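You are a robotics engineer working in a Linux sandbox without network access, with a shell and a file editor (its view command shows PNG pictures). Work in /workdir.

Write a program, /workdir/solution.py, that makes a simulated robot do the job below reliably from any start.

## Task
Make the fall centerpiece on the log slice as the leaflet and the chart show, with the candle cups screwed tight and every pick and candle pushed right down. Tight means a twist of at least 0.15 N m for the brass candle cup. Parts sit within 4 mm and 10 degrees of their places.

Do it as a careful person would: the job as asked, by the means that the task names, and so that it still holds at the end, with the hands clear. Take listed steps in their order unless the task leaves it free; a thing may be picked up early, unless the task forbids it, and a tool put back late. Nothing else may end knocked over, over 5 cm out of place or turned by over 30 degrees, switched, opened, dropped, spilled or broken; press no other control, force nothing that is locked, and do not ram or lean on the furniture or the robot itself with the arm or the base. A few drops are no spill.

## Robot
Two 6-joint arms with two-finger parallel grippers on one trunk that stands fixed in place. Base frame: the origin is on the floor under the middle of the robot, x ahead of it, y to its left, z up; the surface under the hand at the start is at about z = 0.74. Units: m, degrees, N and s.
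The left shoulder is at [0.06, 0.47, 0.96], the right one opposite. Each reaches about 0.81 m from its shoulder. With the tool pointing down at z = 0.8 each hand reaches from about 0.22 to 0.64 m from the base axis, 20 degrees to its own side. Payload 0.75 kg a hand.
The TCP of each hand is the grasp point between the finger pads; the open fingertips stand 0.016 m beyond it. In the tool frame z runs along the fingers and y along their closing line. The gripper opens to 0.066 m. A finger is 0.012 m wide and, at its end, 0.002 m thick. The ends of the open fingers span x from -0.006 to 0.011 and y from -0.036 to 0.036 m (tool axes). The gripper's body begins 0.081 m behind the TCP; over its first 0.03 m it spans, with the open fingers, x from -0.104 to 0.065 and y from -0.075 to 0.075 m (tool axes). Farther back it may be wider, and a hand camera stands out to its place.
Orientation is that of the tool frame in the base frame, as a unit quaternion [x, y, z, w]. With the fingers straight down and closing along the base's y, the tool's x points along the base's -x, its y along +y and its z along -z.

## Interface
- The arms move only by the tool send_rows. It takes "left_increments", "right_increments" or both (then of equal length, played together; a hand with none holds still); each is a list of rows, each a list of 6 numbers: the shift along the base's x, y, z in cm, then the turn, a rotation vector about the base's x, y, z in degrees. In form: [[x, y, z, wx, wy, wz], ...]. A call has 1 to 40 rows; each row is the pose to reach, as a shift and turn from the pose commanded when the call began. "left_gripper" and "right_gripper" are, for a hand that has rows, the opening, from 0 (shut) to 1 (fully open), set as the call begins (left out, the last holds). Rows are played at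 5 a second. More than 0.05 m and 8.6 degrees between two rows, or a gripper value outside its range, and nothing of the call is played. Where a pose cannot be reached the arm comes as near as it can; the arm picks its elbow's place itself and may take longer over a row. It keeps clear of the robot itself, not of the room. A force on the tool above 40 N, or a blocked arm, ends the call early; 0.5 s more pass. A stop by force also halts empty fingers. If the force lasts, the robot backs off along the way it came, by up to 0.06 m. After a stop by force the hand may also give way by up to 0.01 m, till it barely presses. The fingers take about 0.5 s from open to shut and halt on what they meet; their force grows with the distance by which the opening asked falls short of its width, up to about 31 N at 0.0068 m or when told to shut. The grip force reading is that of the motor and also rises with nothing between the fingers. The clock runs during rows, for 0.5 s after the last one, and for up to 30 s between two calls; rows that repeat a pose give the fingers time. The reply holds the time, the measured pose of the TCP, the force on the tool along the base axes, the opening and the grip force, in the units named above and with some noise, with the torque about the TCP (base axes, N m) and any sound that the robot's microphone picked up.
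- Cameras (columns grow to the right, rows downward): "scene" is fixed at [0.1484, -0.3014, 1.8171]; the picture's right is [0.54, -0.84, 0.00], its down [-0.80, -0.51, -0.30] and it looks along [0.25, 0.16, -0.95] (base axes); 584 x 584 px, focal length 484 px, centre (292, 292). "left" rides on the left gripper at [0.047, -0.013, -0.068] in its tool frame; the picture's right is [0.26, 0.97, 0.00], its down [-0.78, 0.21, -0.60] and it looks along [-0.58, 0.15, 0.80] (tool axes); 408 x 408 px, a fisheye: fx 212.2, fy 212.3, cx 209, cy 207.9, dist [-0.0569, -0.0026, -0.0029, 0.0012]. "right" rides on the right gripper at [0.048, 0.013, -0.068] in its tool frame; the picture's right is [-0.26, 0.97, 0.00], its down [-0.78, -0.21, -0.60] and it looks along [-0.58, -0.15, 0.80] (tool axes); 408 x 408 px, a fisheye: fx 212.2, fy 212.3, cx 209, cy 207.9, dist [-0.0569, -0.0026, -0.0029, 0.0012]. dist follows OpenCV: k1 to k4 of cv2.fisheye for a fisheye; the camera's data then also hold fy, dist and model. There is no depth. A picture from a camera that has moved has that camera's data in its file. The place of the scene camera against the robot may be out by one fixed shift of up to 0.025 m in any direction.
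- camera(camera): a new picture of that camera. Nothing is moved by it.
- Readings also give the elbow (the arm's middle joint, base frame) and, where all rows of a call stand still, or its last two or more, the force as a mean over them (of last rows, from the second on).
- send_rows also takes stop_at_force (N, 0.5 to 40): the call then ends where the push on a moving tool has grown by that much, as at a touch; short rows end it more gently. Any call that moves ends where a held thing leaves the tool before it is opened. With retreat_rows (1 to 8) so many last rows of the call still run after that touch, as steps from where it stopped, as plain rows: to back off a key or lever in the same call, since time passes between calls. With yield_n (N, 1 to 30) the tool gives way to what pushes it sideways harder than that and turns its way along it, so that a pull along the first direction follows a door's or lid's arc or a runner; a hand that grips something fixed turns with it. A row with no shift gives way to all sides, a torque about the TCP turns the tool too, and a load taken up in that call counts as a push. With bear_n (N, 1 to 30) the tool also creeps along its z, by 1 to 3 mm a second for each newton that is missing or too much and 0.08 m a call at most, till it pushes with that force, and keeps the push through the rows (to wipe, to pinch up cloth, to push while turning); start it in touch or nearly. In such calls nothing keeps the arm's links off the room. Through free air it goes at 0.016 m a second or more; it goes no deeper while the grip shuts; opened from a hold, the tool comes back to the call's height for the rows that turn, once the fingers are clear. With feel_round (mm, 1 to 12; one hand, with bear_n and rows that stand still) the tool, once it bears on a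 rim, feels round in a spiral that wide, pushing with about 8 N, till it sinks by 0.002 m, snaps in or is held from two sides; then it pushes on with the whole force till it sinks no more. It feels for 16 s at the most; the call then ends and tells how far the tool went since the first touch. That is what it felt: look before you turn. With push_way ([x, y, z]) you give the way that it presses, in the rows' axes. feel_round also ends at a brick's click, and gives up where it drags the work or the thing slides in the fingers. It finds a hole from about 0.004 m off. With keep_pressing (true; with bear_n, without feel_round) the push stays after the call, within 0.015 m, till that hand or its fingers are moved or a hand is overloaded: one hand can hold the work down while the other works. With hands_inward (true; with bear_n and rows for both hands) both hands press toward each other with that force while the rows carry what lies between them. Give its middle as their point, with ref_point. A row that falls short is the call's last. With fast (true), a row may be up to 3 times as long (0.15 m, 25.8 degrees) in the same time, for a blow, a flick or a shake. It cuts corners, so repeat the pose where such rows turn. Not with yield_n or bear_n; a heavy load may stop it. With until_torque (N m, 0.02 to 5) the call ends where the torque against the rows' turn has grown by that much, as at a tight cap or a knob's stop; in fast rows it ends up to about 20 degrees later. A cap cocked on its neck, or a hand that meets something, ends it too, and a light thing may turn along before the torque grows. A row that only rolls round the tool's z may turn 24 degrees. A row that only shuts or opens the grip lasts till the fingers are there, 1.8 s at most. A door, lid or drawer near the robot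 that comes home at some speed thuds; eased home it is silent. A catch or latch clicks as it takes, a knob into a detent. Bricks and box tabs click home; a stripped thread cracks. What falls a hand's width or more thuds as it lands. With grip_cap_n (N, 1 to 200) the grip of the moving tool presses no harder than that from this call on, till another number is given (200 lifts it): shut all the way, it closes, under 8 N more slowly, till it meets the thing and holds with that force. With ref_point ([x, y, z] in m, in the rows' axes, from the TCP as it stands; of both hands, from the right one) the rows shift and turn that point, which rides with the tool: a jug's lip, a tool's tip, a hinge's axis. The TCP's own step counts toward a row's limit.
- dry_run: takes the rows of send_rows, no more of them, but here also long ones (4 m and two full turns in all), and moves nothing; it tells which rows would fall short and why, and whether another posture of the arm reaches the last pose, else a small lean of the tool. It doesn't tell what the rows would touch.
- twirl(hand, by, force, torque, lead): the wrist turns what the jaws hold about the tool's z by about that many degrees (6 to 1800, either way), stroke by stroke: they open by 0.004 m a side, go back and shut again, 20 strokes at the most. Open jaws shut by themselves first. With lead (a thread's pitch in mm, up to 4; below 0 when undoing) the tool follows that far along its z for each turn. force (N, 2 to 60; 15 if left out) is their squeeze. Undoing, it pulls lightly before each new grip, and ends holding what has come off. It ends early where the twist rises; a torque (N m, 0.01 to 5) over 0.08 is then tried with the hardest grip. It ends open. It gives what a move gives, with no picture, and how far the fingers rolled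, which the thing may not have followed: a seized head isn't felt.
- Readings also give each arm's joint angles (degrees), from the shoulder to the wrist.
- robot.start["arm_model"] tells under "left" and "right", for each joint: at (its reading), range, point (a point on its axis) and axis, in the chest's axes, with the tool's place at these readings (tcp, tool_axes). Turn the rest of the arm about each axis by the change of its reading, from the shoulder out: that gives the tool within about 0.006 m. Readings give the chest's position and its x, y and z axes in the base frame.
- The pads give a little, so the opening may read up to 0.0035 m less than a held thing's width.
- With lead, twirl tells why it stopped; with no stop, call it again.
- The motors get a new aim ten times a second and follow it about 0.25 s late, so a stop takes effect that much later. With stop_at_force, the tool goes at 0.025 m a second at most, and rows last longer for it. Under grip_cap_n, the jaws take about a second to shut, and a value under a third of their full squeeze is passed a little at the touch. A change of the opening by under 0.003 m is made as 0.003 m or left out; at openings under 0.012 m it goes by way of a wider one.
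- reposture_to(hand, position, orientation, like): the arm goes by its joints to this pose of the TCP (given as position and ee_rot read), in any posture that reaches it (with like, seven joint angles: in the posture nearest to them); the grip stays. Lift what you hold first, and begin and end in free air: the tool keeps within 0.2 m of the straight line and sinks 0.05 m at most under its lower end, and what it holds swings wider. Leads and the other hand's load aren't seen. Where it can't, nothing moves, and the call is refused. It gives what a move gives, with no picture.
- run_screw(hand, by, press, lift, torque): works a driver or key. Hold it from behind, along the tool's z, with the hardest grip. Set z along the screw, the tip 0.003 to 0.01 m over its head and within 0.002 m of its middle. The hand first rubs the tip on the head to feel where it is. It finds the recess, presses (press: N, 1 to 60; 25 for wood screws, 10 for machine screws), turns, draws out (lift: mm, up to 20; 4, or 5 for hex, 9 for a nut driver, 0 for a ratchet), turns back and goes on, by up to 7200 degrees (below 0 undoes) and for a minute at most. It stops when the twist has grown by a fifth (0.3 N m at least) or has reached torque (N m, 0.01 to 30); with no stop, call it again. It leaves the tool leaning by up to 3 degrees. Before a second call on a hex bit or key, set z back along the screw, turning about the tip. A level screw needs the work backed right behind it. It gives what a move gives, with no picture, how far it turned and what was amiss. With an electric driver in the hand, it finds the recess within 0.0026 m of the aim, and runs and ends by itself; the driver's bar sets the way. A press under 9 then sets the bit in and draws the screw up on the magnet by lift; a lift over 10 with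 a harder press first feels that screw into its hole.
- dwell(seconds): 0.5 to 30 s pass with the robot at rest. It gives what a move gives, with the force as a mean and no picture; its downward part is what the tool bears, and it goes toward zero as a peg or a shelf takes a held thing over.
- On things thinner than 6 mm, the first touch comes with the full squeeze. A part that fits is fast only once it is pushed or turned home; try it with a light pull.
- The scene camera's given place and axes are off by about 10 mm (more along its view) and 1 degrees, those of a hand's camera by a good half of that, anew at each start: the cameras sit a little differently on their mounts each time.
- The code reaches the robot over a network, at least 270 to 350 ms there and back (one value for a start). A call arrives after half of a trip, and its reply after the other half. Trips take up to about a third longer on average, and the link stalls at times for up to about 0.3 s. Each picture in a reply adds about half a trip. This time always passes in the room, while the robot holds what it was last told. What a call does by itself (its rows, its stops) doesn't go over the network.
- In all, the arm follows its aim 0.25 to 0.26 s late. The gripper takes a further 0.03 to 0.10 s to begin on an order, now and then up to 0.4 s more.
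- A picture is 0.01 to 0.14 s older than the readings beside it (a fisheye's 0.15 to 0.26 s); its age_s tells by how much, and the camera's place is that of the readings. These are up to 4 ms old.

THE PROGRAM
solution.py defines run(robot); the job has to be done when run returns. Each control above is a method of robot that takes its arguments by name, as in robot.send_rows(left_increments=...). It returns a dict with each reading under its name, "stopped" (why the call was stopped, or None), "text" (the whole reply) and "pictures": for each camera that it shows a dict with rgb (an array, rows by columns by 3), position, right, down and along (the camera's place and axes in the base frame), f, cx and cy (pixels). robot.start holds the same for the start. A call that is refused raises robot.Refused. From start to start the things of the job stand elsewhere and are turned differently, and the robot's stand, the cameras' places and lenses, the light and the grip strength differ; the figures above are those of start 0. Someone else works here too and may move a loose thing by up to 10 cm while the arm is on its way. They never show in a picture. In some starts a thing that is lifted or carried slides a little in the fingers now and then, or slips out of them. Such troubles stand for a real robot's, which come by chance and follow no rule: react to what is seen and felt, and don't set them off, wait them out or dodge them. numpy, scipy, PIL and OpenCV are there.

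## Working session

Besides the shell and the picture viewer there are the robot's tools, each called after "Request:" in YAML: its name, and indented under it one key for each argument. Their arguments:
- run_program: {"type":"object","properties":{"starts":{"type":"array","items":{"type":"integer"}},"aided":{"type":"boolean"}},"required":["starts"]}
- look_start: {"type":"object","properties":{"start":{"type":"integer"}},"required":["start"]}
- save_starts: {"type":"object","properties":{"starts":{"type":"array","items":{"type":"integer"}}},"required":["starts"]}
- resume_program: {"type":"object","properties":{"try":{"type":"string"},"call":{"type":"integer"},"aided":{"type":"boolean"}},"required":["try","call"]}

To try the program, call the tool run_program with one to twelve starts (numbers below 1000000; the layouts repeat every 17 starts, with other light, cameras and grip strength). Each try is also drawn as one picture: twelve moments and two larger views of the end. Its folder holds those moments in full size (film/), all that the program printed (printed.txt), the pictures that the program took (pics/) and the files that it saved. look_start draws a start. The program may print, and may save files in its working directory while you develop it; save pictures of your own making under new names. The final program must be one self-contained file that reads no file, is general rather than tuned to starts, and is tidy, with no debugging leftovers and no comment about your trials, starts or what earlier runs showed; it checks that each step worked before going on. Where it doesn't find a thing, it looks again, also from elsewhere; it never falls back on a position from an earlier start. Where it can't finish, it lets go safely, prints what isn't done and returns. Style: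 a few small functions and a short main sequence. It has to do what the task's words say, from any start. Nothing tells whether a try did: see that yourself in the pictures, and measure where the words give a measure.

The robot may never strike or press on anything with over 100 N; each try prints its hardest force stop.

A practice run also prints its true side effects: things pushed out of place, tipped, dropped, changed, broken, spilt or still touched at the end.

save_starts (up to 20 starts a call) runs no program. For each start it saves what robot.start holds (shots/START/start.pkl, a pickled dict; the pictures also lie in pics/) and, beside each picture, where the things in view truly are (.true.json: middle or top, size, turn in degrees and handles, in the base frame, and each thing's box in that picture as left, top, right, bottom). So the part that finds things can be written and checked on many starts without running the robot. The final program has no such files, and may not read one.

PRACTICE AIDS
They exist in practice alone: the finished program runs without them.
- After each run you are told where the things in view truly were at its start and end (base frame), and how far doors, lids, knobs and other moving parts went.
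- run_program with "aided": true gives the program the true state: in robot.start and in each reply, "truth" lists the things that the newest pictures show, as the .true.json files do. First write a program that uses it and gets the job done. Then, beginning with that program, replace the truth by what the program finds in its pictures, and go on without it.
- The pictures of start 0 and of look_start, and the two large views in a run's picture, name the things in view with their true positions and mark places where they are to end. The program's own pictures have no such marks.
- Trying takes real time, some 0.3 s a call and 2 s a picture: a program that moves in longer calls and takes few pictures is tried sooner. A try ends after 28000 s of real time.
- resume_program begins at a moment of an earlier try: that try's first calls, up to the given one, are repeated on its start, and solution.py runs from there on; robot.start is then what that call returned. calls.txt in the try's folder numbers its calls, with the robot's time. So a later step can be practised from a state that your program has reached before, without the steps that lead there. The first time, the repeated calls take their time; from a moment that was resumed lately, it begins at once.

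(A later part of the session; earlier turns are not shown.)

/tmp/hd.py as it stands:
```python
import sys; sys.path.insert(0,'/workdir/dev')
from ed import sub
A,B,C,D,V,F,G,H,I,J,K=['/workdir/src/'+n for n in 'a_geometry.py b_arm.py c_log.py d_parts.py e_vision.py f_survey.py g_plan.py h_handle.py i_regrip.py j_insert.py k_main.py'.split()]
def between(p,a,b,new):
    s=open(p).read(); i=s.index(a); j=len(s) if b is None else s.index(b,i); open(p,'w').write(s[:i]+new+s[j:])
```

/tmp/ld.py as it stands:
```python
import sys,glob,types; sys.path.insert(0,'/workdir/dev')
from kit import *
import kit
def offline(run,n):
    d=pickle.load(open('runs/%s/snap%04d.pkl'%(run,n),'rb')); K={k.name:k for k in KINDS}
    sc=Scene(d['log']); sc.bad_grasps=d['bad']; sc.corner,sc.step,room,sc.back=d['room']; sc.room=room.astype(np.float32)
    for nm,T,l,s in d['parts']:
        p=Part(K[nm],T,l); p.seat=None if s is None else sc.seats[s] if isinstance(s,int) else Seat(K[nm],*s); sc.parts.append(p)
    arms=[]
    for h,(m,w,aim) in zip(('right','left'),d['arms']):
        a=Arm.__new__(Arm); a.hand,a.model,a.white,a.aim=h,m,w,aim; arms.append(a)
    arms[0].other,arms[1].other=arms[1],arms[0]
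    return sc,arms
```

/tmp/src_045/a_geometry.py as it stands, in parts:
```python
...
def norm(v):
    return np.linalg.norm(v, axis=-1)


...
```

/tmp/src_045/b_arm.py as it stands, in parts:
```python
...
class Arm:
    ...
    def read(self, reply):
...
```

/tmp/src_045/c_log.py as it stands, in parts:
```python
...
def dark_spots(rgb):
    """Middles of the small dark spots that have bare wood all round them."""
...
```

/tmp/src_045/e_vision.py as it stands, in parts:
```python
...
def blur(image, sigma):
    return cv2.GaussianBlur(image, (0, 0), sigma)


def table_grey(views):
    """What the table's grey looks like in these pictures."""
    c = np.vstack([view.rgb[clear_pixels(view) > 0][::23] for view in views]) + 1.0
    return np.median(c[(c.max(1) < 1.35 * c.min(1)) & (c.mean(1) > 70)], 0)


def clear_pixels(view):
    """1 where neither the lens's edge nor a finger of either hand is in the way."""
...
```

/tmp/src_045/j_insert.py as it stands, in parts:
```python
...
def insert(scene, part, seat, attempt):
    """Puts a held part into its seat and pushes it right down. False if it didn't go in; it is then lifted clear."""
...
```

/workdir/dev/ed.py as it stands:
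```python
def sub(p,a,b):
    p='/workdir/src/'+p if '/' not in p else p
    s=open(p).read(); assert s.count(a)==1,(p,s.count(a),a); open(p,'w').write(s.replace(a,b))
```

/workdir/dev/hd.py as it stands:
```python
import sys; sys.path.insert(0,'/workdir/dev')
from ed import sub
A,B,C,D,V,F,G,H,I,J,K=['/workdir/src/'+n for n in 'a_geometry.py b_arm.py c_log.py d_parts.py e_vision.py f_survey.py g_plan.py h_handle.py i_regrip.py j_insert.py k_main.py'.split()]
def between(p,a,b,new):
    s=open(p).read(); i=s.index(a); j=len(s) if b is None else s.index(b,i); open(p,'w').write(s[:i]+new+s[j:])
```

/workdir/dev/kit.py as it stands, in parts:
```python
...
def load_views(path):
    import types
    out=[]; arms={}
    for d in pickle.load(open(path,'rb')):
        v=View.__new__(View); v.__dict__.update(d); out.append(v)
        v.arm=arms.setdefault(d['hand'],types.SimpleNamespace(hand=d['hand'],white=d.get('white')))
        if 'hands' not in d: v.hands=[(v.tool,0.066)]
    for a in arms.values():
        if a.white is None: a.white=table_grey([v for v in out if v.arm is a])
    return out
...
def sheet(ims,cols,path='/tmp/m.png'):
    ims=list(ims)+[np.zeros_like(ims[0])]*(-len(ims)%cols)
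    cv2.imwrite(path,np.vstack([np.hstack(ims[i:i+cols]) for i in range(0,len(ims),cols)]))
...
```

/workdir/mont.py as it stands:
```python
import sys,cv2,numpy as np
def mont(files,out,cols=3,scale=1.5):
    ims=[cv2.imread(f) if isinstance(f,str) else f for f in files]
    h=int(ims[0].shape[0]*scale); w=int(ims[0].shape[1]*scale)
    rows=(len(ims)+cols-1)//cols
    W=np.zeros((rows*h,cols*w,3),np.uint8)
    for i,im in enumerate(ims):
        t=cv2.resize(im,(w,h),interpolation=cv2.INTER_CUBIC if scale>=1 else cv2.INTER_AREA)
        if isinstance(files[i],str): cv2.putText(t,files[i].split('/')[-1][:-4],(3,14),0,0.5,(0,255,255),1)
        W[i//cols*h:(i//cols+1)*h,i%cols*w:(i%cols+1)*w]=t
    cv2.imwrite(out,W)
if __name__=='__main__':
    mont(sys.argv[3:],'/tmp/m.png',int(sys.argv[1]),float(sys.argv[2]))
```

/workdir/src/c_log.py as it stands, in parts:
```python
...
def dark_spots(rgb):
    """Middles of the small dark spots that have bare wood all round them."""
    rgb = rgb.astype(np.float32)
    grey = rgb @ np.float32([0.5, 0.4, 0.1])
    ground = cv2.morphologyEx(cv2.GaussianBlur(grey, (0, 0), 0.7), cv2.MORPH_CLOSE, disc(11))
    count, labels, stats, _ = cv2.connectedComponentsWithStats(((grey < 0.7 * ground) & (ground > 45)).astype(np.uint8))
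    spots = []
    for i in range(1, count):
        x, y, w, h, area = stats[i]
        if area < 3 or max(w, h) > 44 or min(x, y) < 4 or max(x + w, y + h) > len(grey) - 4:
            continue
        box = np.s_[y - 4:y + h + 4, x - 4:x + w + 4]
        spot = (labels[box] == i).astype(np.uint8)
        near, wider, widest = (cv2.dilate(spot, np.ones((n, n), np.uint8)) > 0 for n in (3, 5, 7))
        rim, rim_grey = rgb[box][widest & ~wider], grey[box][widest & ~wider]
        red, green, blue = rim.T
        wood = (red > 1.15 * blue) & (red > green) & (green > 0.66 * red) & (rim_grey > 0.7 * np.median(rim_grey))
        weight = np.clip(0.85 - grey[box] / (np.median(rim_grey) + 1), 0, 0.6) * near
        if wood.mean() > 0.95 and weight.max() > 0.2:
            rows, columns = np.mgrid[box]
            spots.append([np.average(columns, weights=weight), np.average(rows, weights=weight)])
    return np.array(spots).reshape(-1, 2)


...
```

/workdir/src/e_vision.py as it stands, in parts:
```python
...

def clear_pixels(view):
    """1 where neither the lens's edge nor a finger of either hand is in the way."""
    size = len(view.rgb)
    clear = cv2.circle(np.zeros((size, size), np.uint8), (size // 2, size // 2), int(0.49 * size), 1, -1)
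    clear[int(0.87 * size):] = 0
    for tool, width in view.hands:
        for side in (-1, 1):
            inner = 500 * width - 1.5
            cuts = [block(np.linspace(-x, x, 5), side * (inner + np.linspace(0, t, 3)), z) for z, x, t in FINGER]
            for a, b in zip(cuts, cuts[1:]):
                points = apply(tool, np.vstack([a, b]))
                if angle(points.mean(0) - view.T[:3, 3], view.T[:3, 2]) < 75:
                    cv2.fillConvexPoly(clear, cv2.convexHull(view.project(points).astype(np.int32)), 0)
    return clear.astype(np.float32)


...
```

View /workdir/runs/045_start182/film.png

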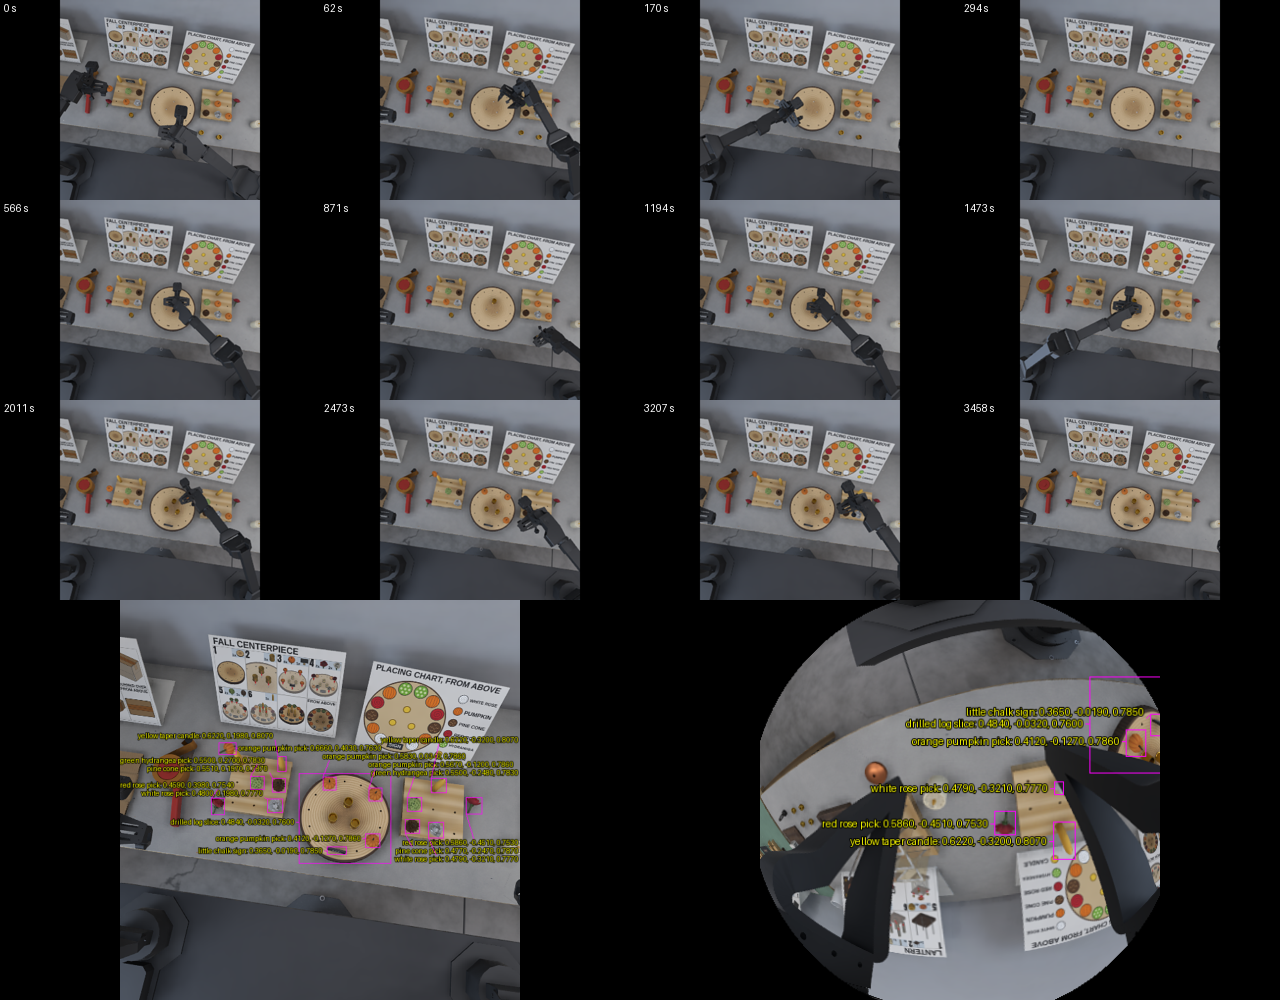

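```bash
cd /workdir && python3 - <<'EOF'
import glob,json,os
fs=sorted(glob.glob('runs/045_start179/pics/*.png'),key=lambda f:int(os.path.basename(f).split('_')[0]))
print(len(fs))
out=[]
for i,f in enumerate(fs):
    j=json.load(open(f[:-3]+'json')); out.append((i,os.path.basename(f)[:-4],[round(x,2) for x in j['position']]))
for o in out[-385:-315]: print(o[1],*o[2],end=' | ')
EOF
```

```text
640
1745_right 0.32 -0.13 1.1 | 1750_left 0.54 0.04 0.88 | 1783_left 0.54 0.04 0.86 | 1789_right 0.43 -0.23 0.95 | 1805_left 0.32 0.13 1.1 | 1807_left 0.32 0.13 1.1 | 1809_left 0.32 0.13 1.1 | 1811_left 0.32 0.13 1.11 | 1813_left 0.32 0.13 1.11 | 1815_left 0.32 0.13 1.11 | 1829_left 0.32 0.13 1.1 | 1831_left 0.32 0.13 1.1 | 1833_left 0.32 0.13 1.11 | 1835_left 0.32 0.13 1.11 | 1837_left 0.32 0.13 1.11 | 1839_left 0.32 0.13 1.11 | 1854_left 0.32 0.13 1.1 | 1856_left 0.32 0.13 1.1 | 1858_left 0.32 0.13 1.1 | 1861_left 0.32 0.13 1.11 | 1863_left 0.32 0.13 1.11 | 1865_left 0.32 0.13 1.11 | 1880_left 0.32 0.13 1.1 | 1882_left 0.32 0.13 1.1 | 1884_left 0.32 0.13 1.11 | 1886_left 0.32 0.13 1.11 | 1888_left 0.32 0.13 1.11 | 1890_left 0.32 0.13 1.11 | 1905_left 0.32 0.13 1.1 | 1907_left 0.32 0.13 1.1 | 1909_left 0.32 0.13 1.1 | 1911_left 0.32 0.13 1.1 | 1913_left 0.32 0.13 1.1 | 1915_left 0.32 0.13 1.1 | 1931_left 0.32 0.13 1.1 | 1933_left 0.32 0.13 1.1 | 1935_left 0.32 0.13 1.1 | 1937_left 0.32 0.13 1.1 | 1939_left 0.32 0.13 1.1 | 1941_left 0.32 0.13 1.1 | 1967_right 0.27 -0.19 1.07 | 1969_right 0.35 -0.21 1.06 | 1971_right 0.41 -0.22 1.05 | 1973_right 0.48 -0.23 1.04 | 1975_right 0.49 -0.32 1.05 | 1977_right 0.43 -0.32 1.06 | 1979_right 0.36 -0.3 1.07 | 1981_right 0.29 -0.28 1.08 | 1983_right 0.32 -0.4 1.08 | 1985_right 0.38 -0.41 1.07 | 1987_right 0.44 -0.42 1.06 | 1989_right 0.5 -0.42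 1.05 | 1991_right 0.5 -0.52 1.05 | 1993_right 0.44 -0.52 1.06 | 1995_right 0.38 -0.53 1.07 | 1997_right 0.32 -0.54 1.08 | 2000_left 0.25 0.14 1.06 | 2002_left 0.33 0.15 1.05 | 2004_left 0.4 0.16 1.05 | 2006_left 0.49 0.16 1.04 | 2008_left 0.48 0.26 1.04 | 2010_left 0.41 0.25 1.06 | 2012_left 0.34 0.23 1.06 | 2014_left 0.27 0.22 1.07 | 2016_left 0.29 0.31 1.08 | 2018_left 0.36 0.33 1.07 | 2020_left 0.42 0.34 1.06 | 2022_left 0.49 0.35 1.05 | 2024_left 0.49 0.44 1.05 | 2026_left 0.43 0.44 1.06 | 
```

```bash
cd /workdir && python3 - <<'EOF'
import cv2,numpy as np,sys
sys.path.insert(0,'.')
from mont import mont
ims=[]
for n in (1807,1809,1811,1813,1815,1831,1833,1835,1837,1839,1856,1858,1861,1863,1865,1882,1884,1886,1888,1890,1933,1935,1937,1939,1941):
    im=cv2.imread('runs/045_start179/pics/%d_left.png'%n)[60:260,120:320]; im=cv2.resize(im,(280,280),interpolation=cv2.INTER_CUBIC)
    cv2.putText(im,str(n),(3,14),0,0.5,(0,255,255),1); ims.append(im)
mont(ims,'/tmp/m.png',5,1)
EOF
grep -n camera runs/045_start179/calls.txt | wc -l
```

```text
637
```

View /tmp/m.png

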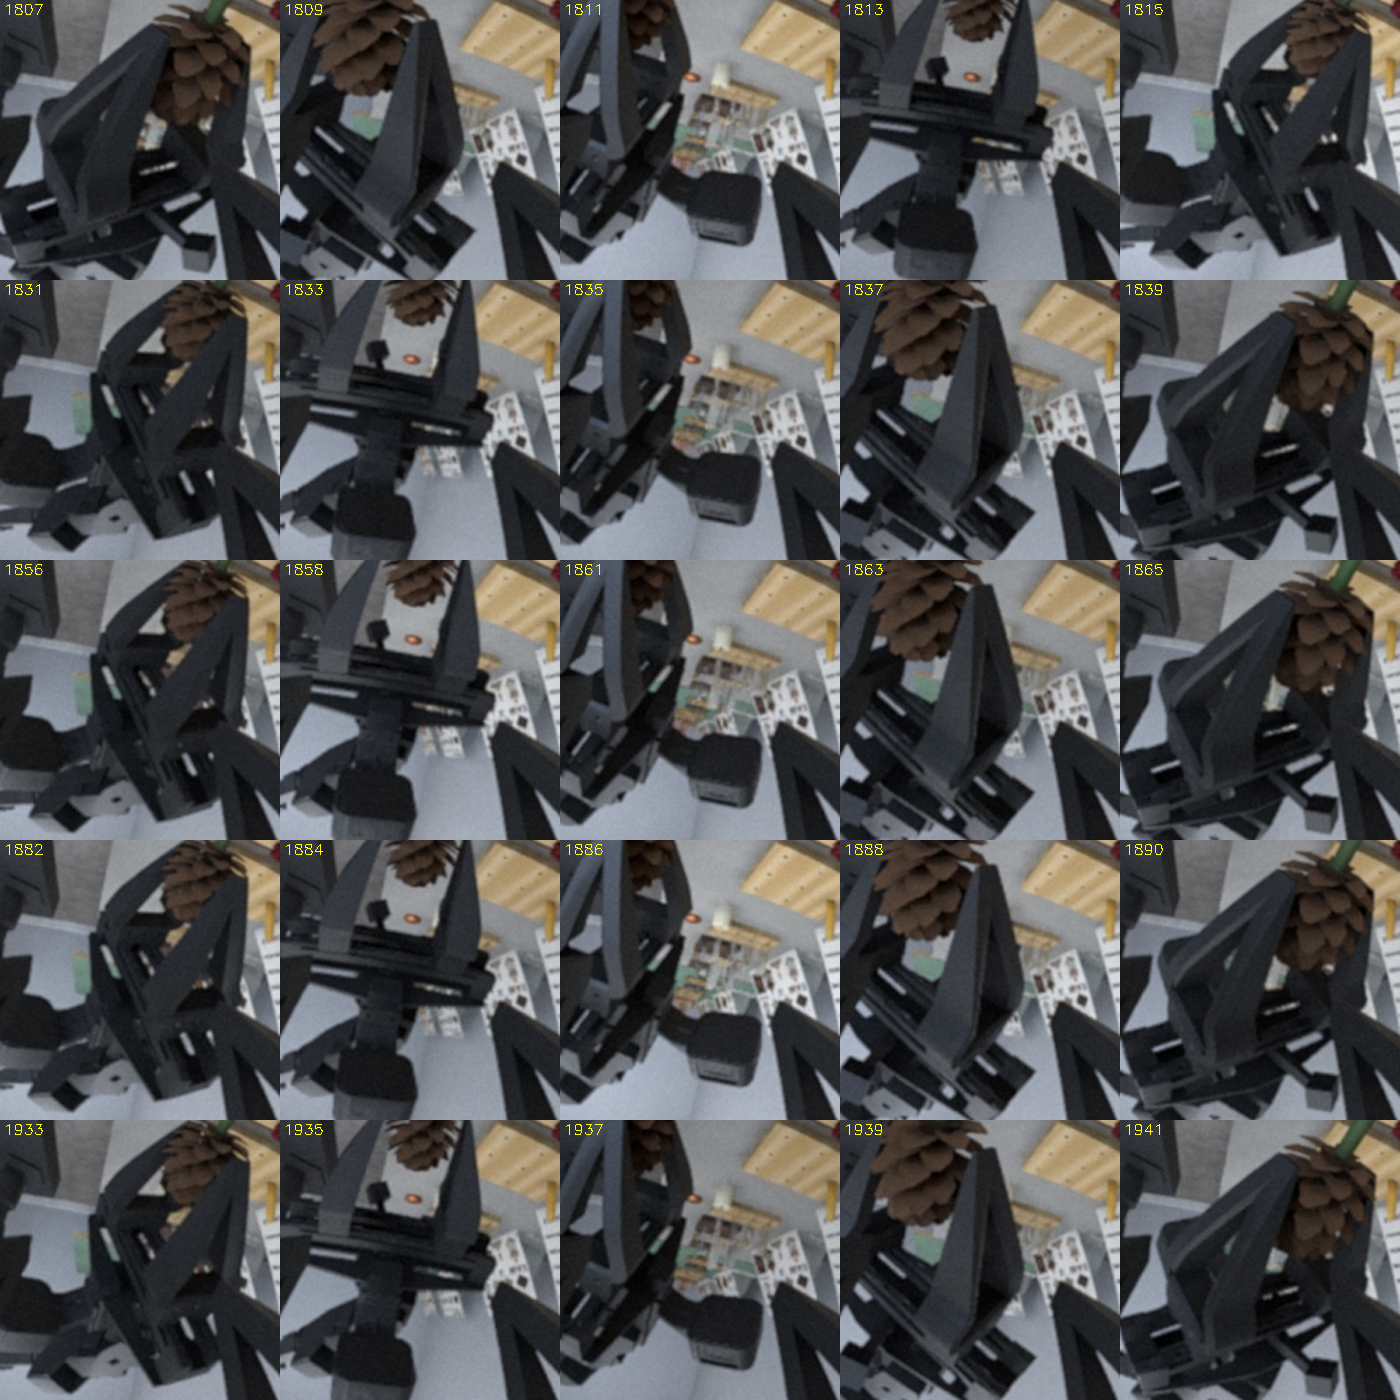

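Request:
save_starts:
  starts: [300,301,302,303,304,305,306,307,308,309,310,311,312,313,314,315,316,317,318,319]

```text
shots/300: start.pkl, pics/000_scene.true.json, pics/000_right.true.json, pics/000_left.true.json
shots/301: start.pkl, pics/000_scene.true.json, pics/000_right.true.json, pics/000_left.true.json
shots/302: start.pkl, pics/000_scene.true.json, pics/000_right.true.json, pics/000_left.true.json
shots/303: start.pkl, pics/000_scene.true.json, pics/000_right.true.json, pics/000_left.true.json
shots/304: start.pkl, pics/000_scene.true.json, pics/000_right.true.json, pics/000_left.true.json
shots/305: start.pkl, pics/000_scene.true.json, pics/000_right.true.json, pics/000_left.true.json
shots/306: start.pkl, pics/000_scene.true.json, pics/000_right.true.json, pics/000_left.true.json
shots/307: start.pkl, pics/000_scene.true.json, pics/000_right.true.json, pics/000_left.true.json
shots/308: start.pkl, pics/000_scene.true.json, pics/000_right.true.json, pics/000_left.true.json
shots/309: start.pkl, pics/000_scene.true.json, pics/000_right.true.json, pics/000_left.true.json
shots/310: start.pkl, pics/000_scene.true.json, pics/000_right.true.json, pics/000_left.true.json
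shots/311: start.pkl, pics/000_scene.true.json, pics/000_right.true.json, pics/000_left.true.json
shots/312: start.pkl, pics/000_scene.true.json, pics/000_right.true.json, pics/000_left.true.json
shots/313: start.pkl, pics/000_scene.true.json, pics/000_right.true.json, pics/000_left.true.json
shots/314: start.pkl, pics/000_scene.true.json, pics/000_right.true.json, pics/000_left.true.json
shots/315: start.pkl, pics/000_scene.true.json, pics/000_right.true.json, pics/000_left.true.json
shots/316: start.pkl, pics/000_scene.true.json, pics/000_right.true.json, pics/000_left.true.json
shots/317: start.pkl, pics/000_scene.true.json, pics/000_right.true.json, pics/000_left.true.json
shots/318: start.pkl, pics/000_scene.true.json, pics/000_right.true.json, pics/000_left.true.json
shots/319: start.pkl, pics/000_scene.true.json, pics/000_right.true.json, pics/000_left.true.json
```

Request:
save_starts:
  starts: [320,321,322,323,324,325,326,327,328,329,330,331,332,333,334,335,336,337,338,339]

```text
shots/320: start.pkl, pics/000_scene.true.json, pics/000_right.true.json, pics/000_left.true.json
shots/321: start.pkl, pics/000_scene.true.json, pics/000_right.true.json, pics/000_left.true.json
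shots/322: start.pkl, pics/000_scene.true.json, pics/000_right.true.json, pics/000_left.true.json
shots/323: start.pkl, pics/000_scene.true.json, pics/000_right.true.json, pics/000_left.true.json
shots/324: start.pkl, pics/000_scene.true.json, pics/000_right.true.json, pics/000_left.true.json
shots/325: start.pkl, pics/000_scene.true.json, pics/000_right.true.json, pics/000_left.true.json
shots/326: start.pkl, pics/000_scene.true.json, pics/000_right.true.json, pics/000_left.true.json
shots/327: start.pkl, pics/000_scene.true.json, pics/000_right.true.json, pics/000_left.true.json
shots/328: start.pkl, pics/000_scene.true.json, pics/000_right.true.json, pics/000_left.true.json
shots/329: start.pkl, pics/000_scene.true.json, pics/000_right.true.json, pics/000_left.true.json
shots/330: start.pkl, pics/000_scene.true.json, pics/000_right.true.json, pics/000_left.true.json
shots/331: start.pkl, pics/000_scene.true.json, pics/000_right.true.json, pics/000_left.true.json
shots/332: start.pkl, pics/000_scene.true.json, pics/000_right.true.json, pics/000_left.true.json
shots/333: start.pkl, pics/000_scene.true.json, pics/000_right.true.json, pics/000_left.true.json
shots/334: start.pkl, pics/000_scene.true.json, pics/000_right.true.json, pics/000_left.true.json
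shots/335: start.pkl, pics/000_scene.true.json, pics/000_right.true.json, pics/000_left.true.json
shots/336: start.pkl, pics/000_scene.true.json, pics/000_right.true.json, pics/000_left.true.json
shots/337: start.pkl, pics/000_scene.true.json, pics/000_right.true.json, pics/000_left.true.json
shots/338: start.pkl, pics/000_scene.true.json, pics/000_right.true.json, pics/000_left.true.json
shots/339: start.pkl, pics/000_scene.true.json, pics/000_right.true.json, pics/000_left.true.json
```

Request:
save_starts:
  starts: [340,341,342,343,344,345,346,347,348,349,350,351,352,353,354,355,356,357,358,359]

```text
shots/340: start.pkl, pics/000_scene.true.json, pics/000_right.true.json, pics/000_left.true.json
shots/341: start.pkl, pics/000_scene.true.json, pics/000_right.true.json, pics/000_left.true.json
shots/342: start.pkl, pics/000_scene.true.json, pics/000_right.true.json, pics/000_left.true.json
shots/343: start.pkl, pics/000_scene.true.json, pics/000_right.true.json, pics/000_left.true.json
shots/344: start.pkl, pics/000_scene.true.json, pics/000_right.true.json, pics/000_left.true.json
shots/345: start.pkl, pics/000_scene.true.json, pics/000_right.true.json, pics/000_left.true.json
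shots/346: start.pkl, pics/000_scene.true.json, pics/000_right.true.json, pics/000_left.true.json
shots/347: start.pkl, pics/000_scene.true.json, pics/000_right.true.json, pics/000_left.true.json
shots/348: start.pkl, pics/000_scene.true.json, pics/000_right.true.json, pics/000_left.true.json
shots/349: start.pkl, pics/000_scene.true.json, pics/000_right.true.json, pics/000_left.true.json
shots/350: start.pkl, pics/000_scene.true.json, pics/000_right.true.json, pics/000_left.true.json
shots/351: start.pkl, pics/000_scene.true.json, pics/000_right.true.json, pics/000_left.true.json
shots/352: start.pkl, pics/000_scene.true.json, pics/000_right.true.json, pics/000_left.true.json
shots/353: start.pkl, pics/000_scene.true.json, pics/000_right.true.json, pics/000_left.true.json
shots/354: start.pkl, pics/000_scene.true.json, pics/000_right.true.json, pics/000_left.true.json
shots/355: start.pkl, pics/000_scene.true.json, pics/000_right.true.json, pics/000_left.true.json
shots/356: start.pkl, pics/000_scene.true.json, pics/000_right.true.json, pics/000_left.true.json
shots/357: start.pkl, pics/000_scene.true.json, pics/000_right.true.json, pics/000_left.true.json
shots/358: start.pkl, pics/000_scene.true.json, pics/000_right.true.json, pics/000_left.true.json
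shots/359: start.pkl, pics/000_scene.true.json, pics/000_right.true.json, pics/000_left.true.json
```

```bash
cd /workdir && cat > /tmp/t8.py <<'EOF'
exec(open('/tmp/ld.py').read())
import os
fs=sorted(glob.glob('shots/*/pics/000_[lr]*t.png'))+sorted(glob.glob('runs/04[05]_*/pics/000_[lr]*t.png'))+sorted(glob.glob('runs/036_*/pics/000_[lr]*t.png'))
def mode(rgb):
    c=blur(rgb.astype(np.float32),1.5)[::2,::2].reshape(-1,3); c=c[(c.mean(1)>65)&(c.max(1)<250)]
    ch=np.log(c[:,[0,2]]/c[:,[1]])
    H,ex,ey=np.histogram2d(*ch.T,bins=70,range=[[-.35,.35]]*2); H=ndimage.gaussian_filter(H,1.5); i,j=np.unravel_index(H.argmax(),H.shape)
    m=np.array([ex[i],ey[j]])+.005; s=norm(ch-m)<0.05
    return np.median(c[s],0),s.mean()
R=[]
for f in fs:
    rgb=cv2.imread(f)[...,::-1]; w,fr=mode(rgb); R.append((np.log(w[0]/w[1]),np.log(w[2]/w[1]),w.mean(),fr,f))
a=np.array([r[:4] for r in R],float); print(len(a)); print(np.percentile(a,[0,2,10,50,90,98,100],axis=0).round(3))
for k in (0,1,2):
    o=np.argsort(a[:,k]); print(k,[(R[i][4].split('/')[1]+R[i][4][-9],a[i,:3].round(2).tolist()) for i in list(o[:4])+list(o[-4:])])
pickle.dump(R,open('/tmp/casts.pkl','wb'))
o=np.argsort(a[:,0]); p=np.argsort(a[:,1]); q=np.argsort(a[:,2])
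sheet([cv2.imread(R[i][4]) for i in [o[0],o[-1],p[0],p[-1],q[0],q[-1]]],3)
EOF
python3 /tmp/t8.py
```

```text
218
[[ -0.111  -0.072  88.439   0.345]
 [ -0.078  -0.061  96.267   0.372]
 [ -0.036  -0.035 106.501   0.41 ]
 [  0.001  -0.001 120.768   0.491]
 [  0.032   0.029 137.319   0.563]
 [  0.069   0.051 147.743   0.605]
 [  0.122   0.144 173.451   0.646]]
0 [('045_start186r', [-0.11, 0.04, 122.84]), ('343r', [-0.09, 0.04, 116.1]), ('320_', [-0.09, 0.07, 116.64]), ('045_start173_', [-0.09, 0.06, 120.52]), ('15r', [0.07, -0.05, 97.65]), ('340r', [0.08, -0.05, 110.75]), ('322_', [0.08, -0.06, 139.92]), ('311r', [0.12, -0.07, 122.76])]
1 [('311r', [0.12, -0.07, 122.76]), ('346r', [0.06, -0.07, 116.96]), ('304r', [0.05, -0.06, 109.76]), ('319r', [0.03, -0.06, 124.22]), ('045_start173_', [-0.09, 0.06, 120.52]), ('316_', [-0.07, 0.06, 121.43]), ('320_', [-0.09, 0.07, 116.64]), ('331_', [0.02, 0.14, 125.0])]
2 [('036_start123_', [0.0, -0.03, 88.44]), ('351_', [0.05, -0.03, 93.79]), ('342_', [-0.0, 0.02, 95.74]), ('359_', [0.01, -0.01, 96.05]), ('045_start180_', [-0.05, 0.04, 148.56]), ('354_', [0.01, 0.01, 154.98]), ('8_', [-0.01, 0.0, 157.18]), ('341r', [-0.01, 0.02, 173.45])]
```

View /tmp/m.png

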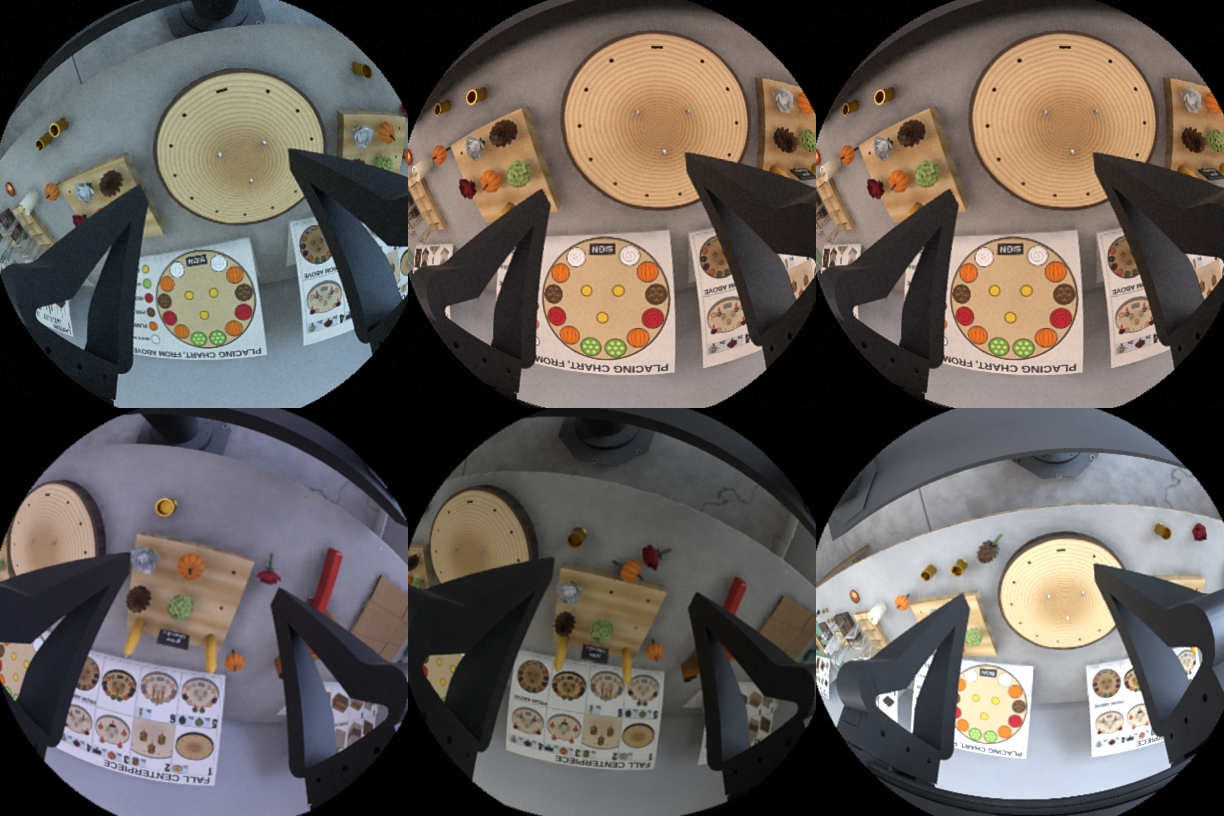

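```bash
cd /workdir && grep -n "dark_spots\|\.white\|table_grey" src/*.py; cat build.py; grep -n "note(\|st(" src/i_regrip.py src/j_insert.py | cut -c1-200
```

```text
src/b_arm.py:56:        self.white = np.full(3, 120.0)
src/c_log.py:3:def dark_spots(rgb):
src/c_log.py:48:    spots = dark_spots(view.rgb)
src/e_vision.py:23:def table_grey(views):
src/e_vision.py:48:    c = (blur(view.rgb.astype(np.float32), 0.7) + 2) / np.float32(view.arm.white)
src/f_survey.py:15:    arm.white = table_grey(views)
src/h_handle.py:5:    spots = apply(inverse(scene.log), view.on_level(dark_spots(view.rgb), LOG_Z))
"""python3 build.py debug|final -> solution.py"""
import sys,glob,re,ast
src='\n\n'.join(open(f).read().rstrip('\n')+'\n' for f in sorted(glob.glob('/workdir/src/*.py')))
if sys.argv[1]=='debug':
    kit=open('/workdir/dev/kit.py').read()
    want={'note','Tap','extra','st','save_views','tru','trus','keep','snapshot','saved','done'}
    body='\n'.join(ast.get_source_segment(kit,n) for n in ast.parse(kit).body if getattr(n,'name',None) in want)
    src+='\n\nimport pickle,time,traceback\nnp.set_printoptions(precision=4,suppress=True,linewidth=170)\nNOTE=[None];KEPT=[];OFFSET=[0]\n'+body+'''
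_run=run
def run(robot):
    robot=Tap(robot)
    try: _run(robot)
    except Exception: note(traceback.format_exc()); print('EXC',traceback.format_exc()[-200:])
    finally: robot.save()
'''
else:
    src=''.join(l for l in src.splitlines(True) if not re.match(r'\s*(if .*: )?(note|st|keep|saved|done)\(',l))
open(sys.argv[2] if len(sys.argv)>2 else '/workdir/solution.py','w').write(src); ast.parse(src); print(len(src.splitlines()),'lines')
src/i_regrip.py:16:    return min(cdist(fingers[0], apply(relative, fingers[1])).min(),
src/i_regrip.py:17:               cdist(body[body[:, 2] < -0.04], apply(relative, other_body)).min() - 0.02)
src/i_regrip.py:50:    st(taker, "  taker off %s" % (1000 * (inverse(grasp) @ taker.tool)[:3, 3]).round(1))
src/i_regrip.py:52:        st(taker, "  taker missed")
src/i_regrip.py:56:    st(taker, "  taker shut")
src/i_regrip.py:59:    st(taker, "  settled giver %.4f" % giver.width)
src/i_regrip.py:82:    note("  regrip", first[0], second[0])
src/j_insert.py:15:    note("  cup", likeness, 1000 * (T - cup)[:3, 3])
src/j_insert.py:26:        st(arm, "  poke %s" % (1000 * (apply(arm.tool, tip) - mouth)).round(1))
src/j_insert.py:44:        note("  unseen")
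src/j_insert.py:52:        st(arm, "  pushed %s" % (1000 * (apply(arm.tool, tip) - mouth)).round(1))
src/j_insert.py:67:        note("  cost %.1f least %.1f" % (cost, least))
src/j_insert.py:104:    note("  screw", arm.hand, len(poses), angle(poses[0][:3, 2], -UP))
src/j_insert.py:120:    st(arm, "  grip")
src/j_insert.py:130:def twist(arm):
src/j_insert.py:140:        free = arm.follow(arm.joints + path - path[0], push=3, until_torque=0.12) and twist(arm) < TIGHT
src/j_insert.py:142:        st(arm, "  stroke to %d twist %.2f" % (_ // len(path) * (len(path) - 1) + STRIDE * row, twist(arm)))
src/j_insert.py:159:        held += twist(arm) > TIGHT
src/j_insert.py:160:        note("  creep %.2f" % twist(arm))
```

```bash
cd /workdir && python3 build.py debug /tmp/debug_045.py && cat > /tmp/ed4.py <<'EOF'
exec(open('/workdir/dev/hd.py').read())
between(V,'def table_grey','def clear_pixels','''def table_grey(pixels):
    """What the table's grey looks like among these pixels: the commonest of the faint tints."""
    c = pixels[(pixels.mean(1) > 70) & (pixels.max(1) < 250)] + 1.0
    tint = np.log(c[:, ::2] / c[:, 1:2])
    counts, edges, _ = np.histogram2d(*tint.T, 34, [[-0.17, 0.17]] * 2)
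    commonest = edges[list(np.unravel_index(blur(counts, 2).argmax(), counts.shape))] + 0.005
    return np.median(c[norm(tint - commonest) < 0.13], 0)


''')
sub(F,'table_grey(views)','table_grey(np.vstack([view.rgb[clear_pixels(view) > 0][::23] for view in views]))')
sub(B,'self.white = np.full(3, 120.0)','self.white = table_grey(robot.start["pictures"][hand]["rgb"].reshape(-1, 3))')
sub(C,'def dark_spots(rgb):','def dark_spots(view):')
sub(C,'rgb = rgb.astype(np.float32)','rgb = view.rgb * np.float32(view.arm.white.mean() / view.arm.white)')
sub(C,'(red > green)','(red > 0.97 * green)')
sub(C,'dark_spots(view.rgb)','dark_spots(view)')
sub(H,'dark_spots(view.rgb)','dark_spots(view)')
EOF
python3 /tmp/ed4.py && cat > /tmp/t9.py <<'EOF'
exec(open('/tmp/ld.py').read())
d=[]
for r in sorted(glob.glob('runs/040_*'))+sorted(glob.glob('runs/036_*')):
    vs=load_views(sorted(glob.glob(r+'/views*.pkl'))[0])
    for h in ('right','left'):
        v=[x for x in vs if x.arm.hand==h]
        new=table_grey(np.vstack([x.rgb[clear_pixels(x)>0][::23] for x in v])); first=table_grey(cv2.imread(r+'/pics/000_%s.png'%h)[...,::-1].reshape(-1,3))
        d.append(np.r_[new-v[0].arm.white,100*(first/first.mean()-new/new.mean())])
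print(np.percentile(d,[0,10,50,90,100],axis=0).round(1))
import types
for f in sorted(glob.glob('runs/045_start186/pics/0*_right.png'))[1:]:
    w=table_grey(cv2.imread('runs/045_start186/pics/000_right.png')[...,::-1].reshape(-1,3))
    print(len(dark_spots(types.SimpleNamespace(rgb=cv2.imread(f)[...,::-1],arm=types.SimpleNamespace(white=w)))),end=' ')
print()
for s,h in ((311,'right'),(331,'left'),(341,'right'),(343,'right'),(351,'left')):
    rgb=cv2.imread('shots/%d/pics/000_%s.png'%(s,h))[...,::-1]; w=table_grey(rgb.reshape(-1,3))
    print(s,w,len(dark_spots(types.SimpleNamespace(rgb=rgb,arm=types.SimpleNamespace(white=w)))))
EOF
python3 /tmp/t9.py
```

```text
1815 lines
[[-4.  -3.  -1.  -2.1 -0.6 -0.5]
 [-1.1 -1.1  0.  -1.3 -0.3 -0.2]
 [-1.   0.   0.  -0.4  0.   0.4]
 [ 1.   0.   1.   0.   0.3  1.2]
 [ 1.   1.   2.   0.3  0.6  2.4]]
22 22 21 23 23 21 13 22 20 17 22 22 25 
311 [143. 127. 119.] 20
331 [123. 121. 140.] 14
341 [161. 164. 170.] 7
343 [116. 128. 133.] 17
351 [104. 100.  98.] 14
```

```bash
cd /workdir && python3 build.py debug /tmp/debug_046.py && cat > solution.py <<'EOF'
import os
_s=int(os.getcwd().split('start')[-1])
exec(compile(open('/tmp/debug_045.py' if _s<185 else '/tmp/debug_046.py').read(),'dbg','exec'))
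EOF
sed -i 's/a.white=table_grey(\[v for v in out if v.arm is a\])/a.white=table_grey(np.vstack([v.rgb[clear_pixels(v)>0][::23] for v in out if v.arm is a]))/' dev/kit.py; df -h /workdir | tail -1; du -sh runs
```

```text
1818 lines
/dev/vda        252G   18G   64G  22% /
16G	runs
```

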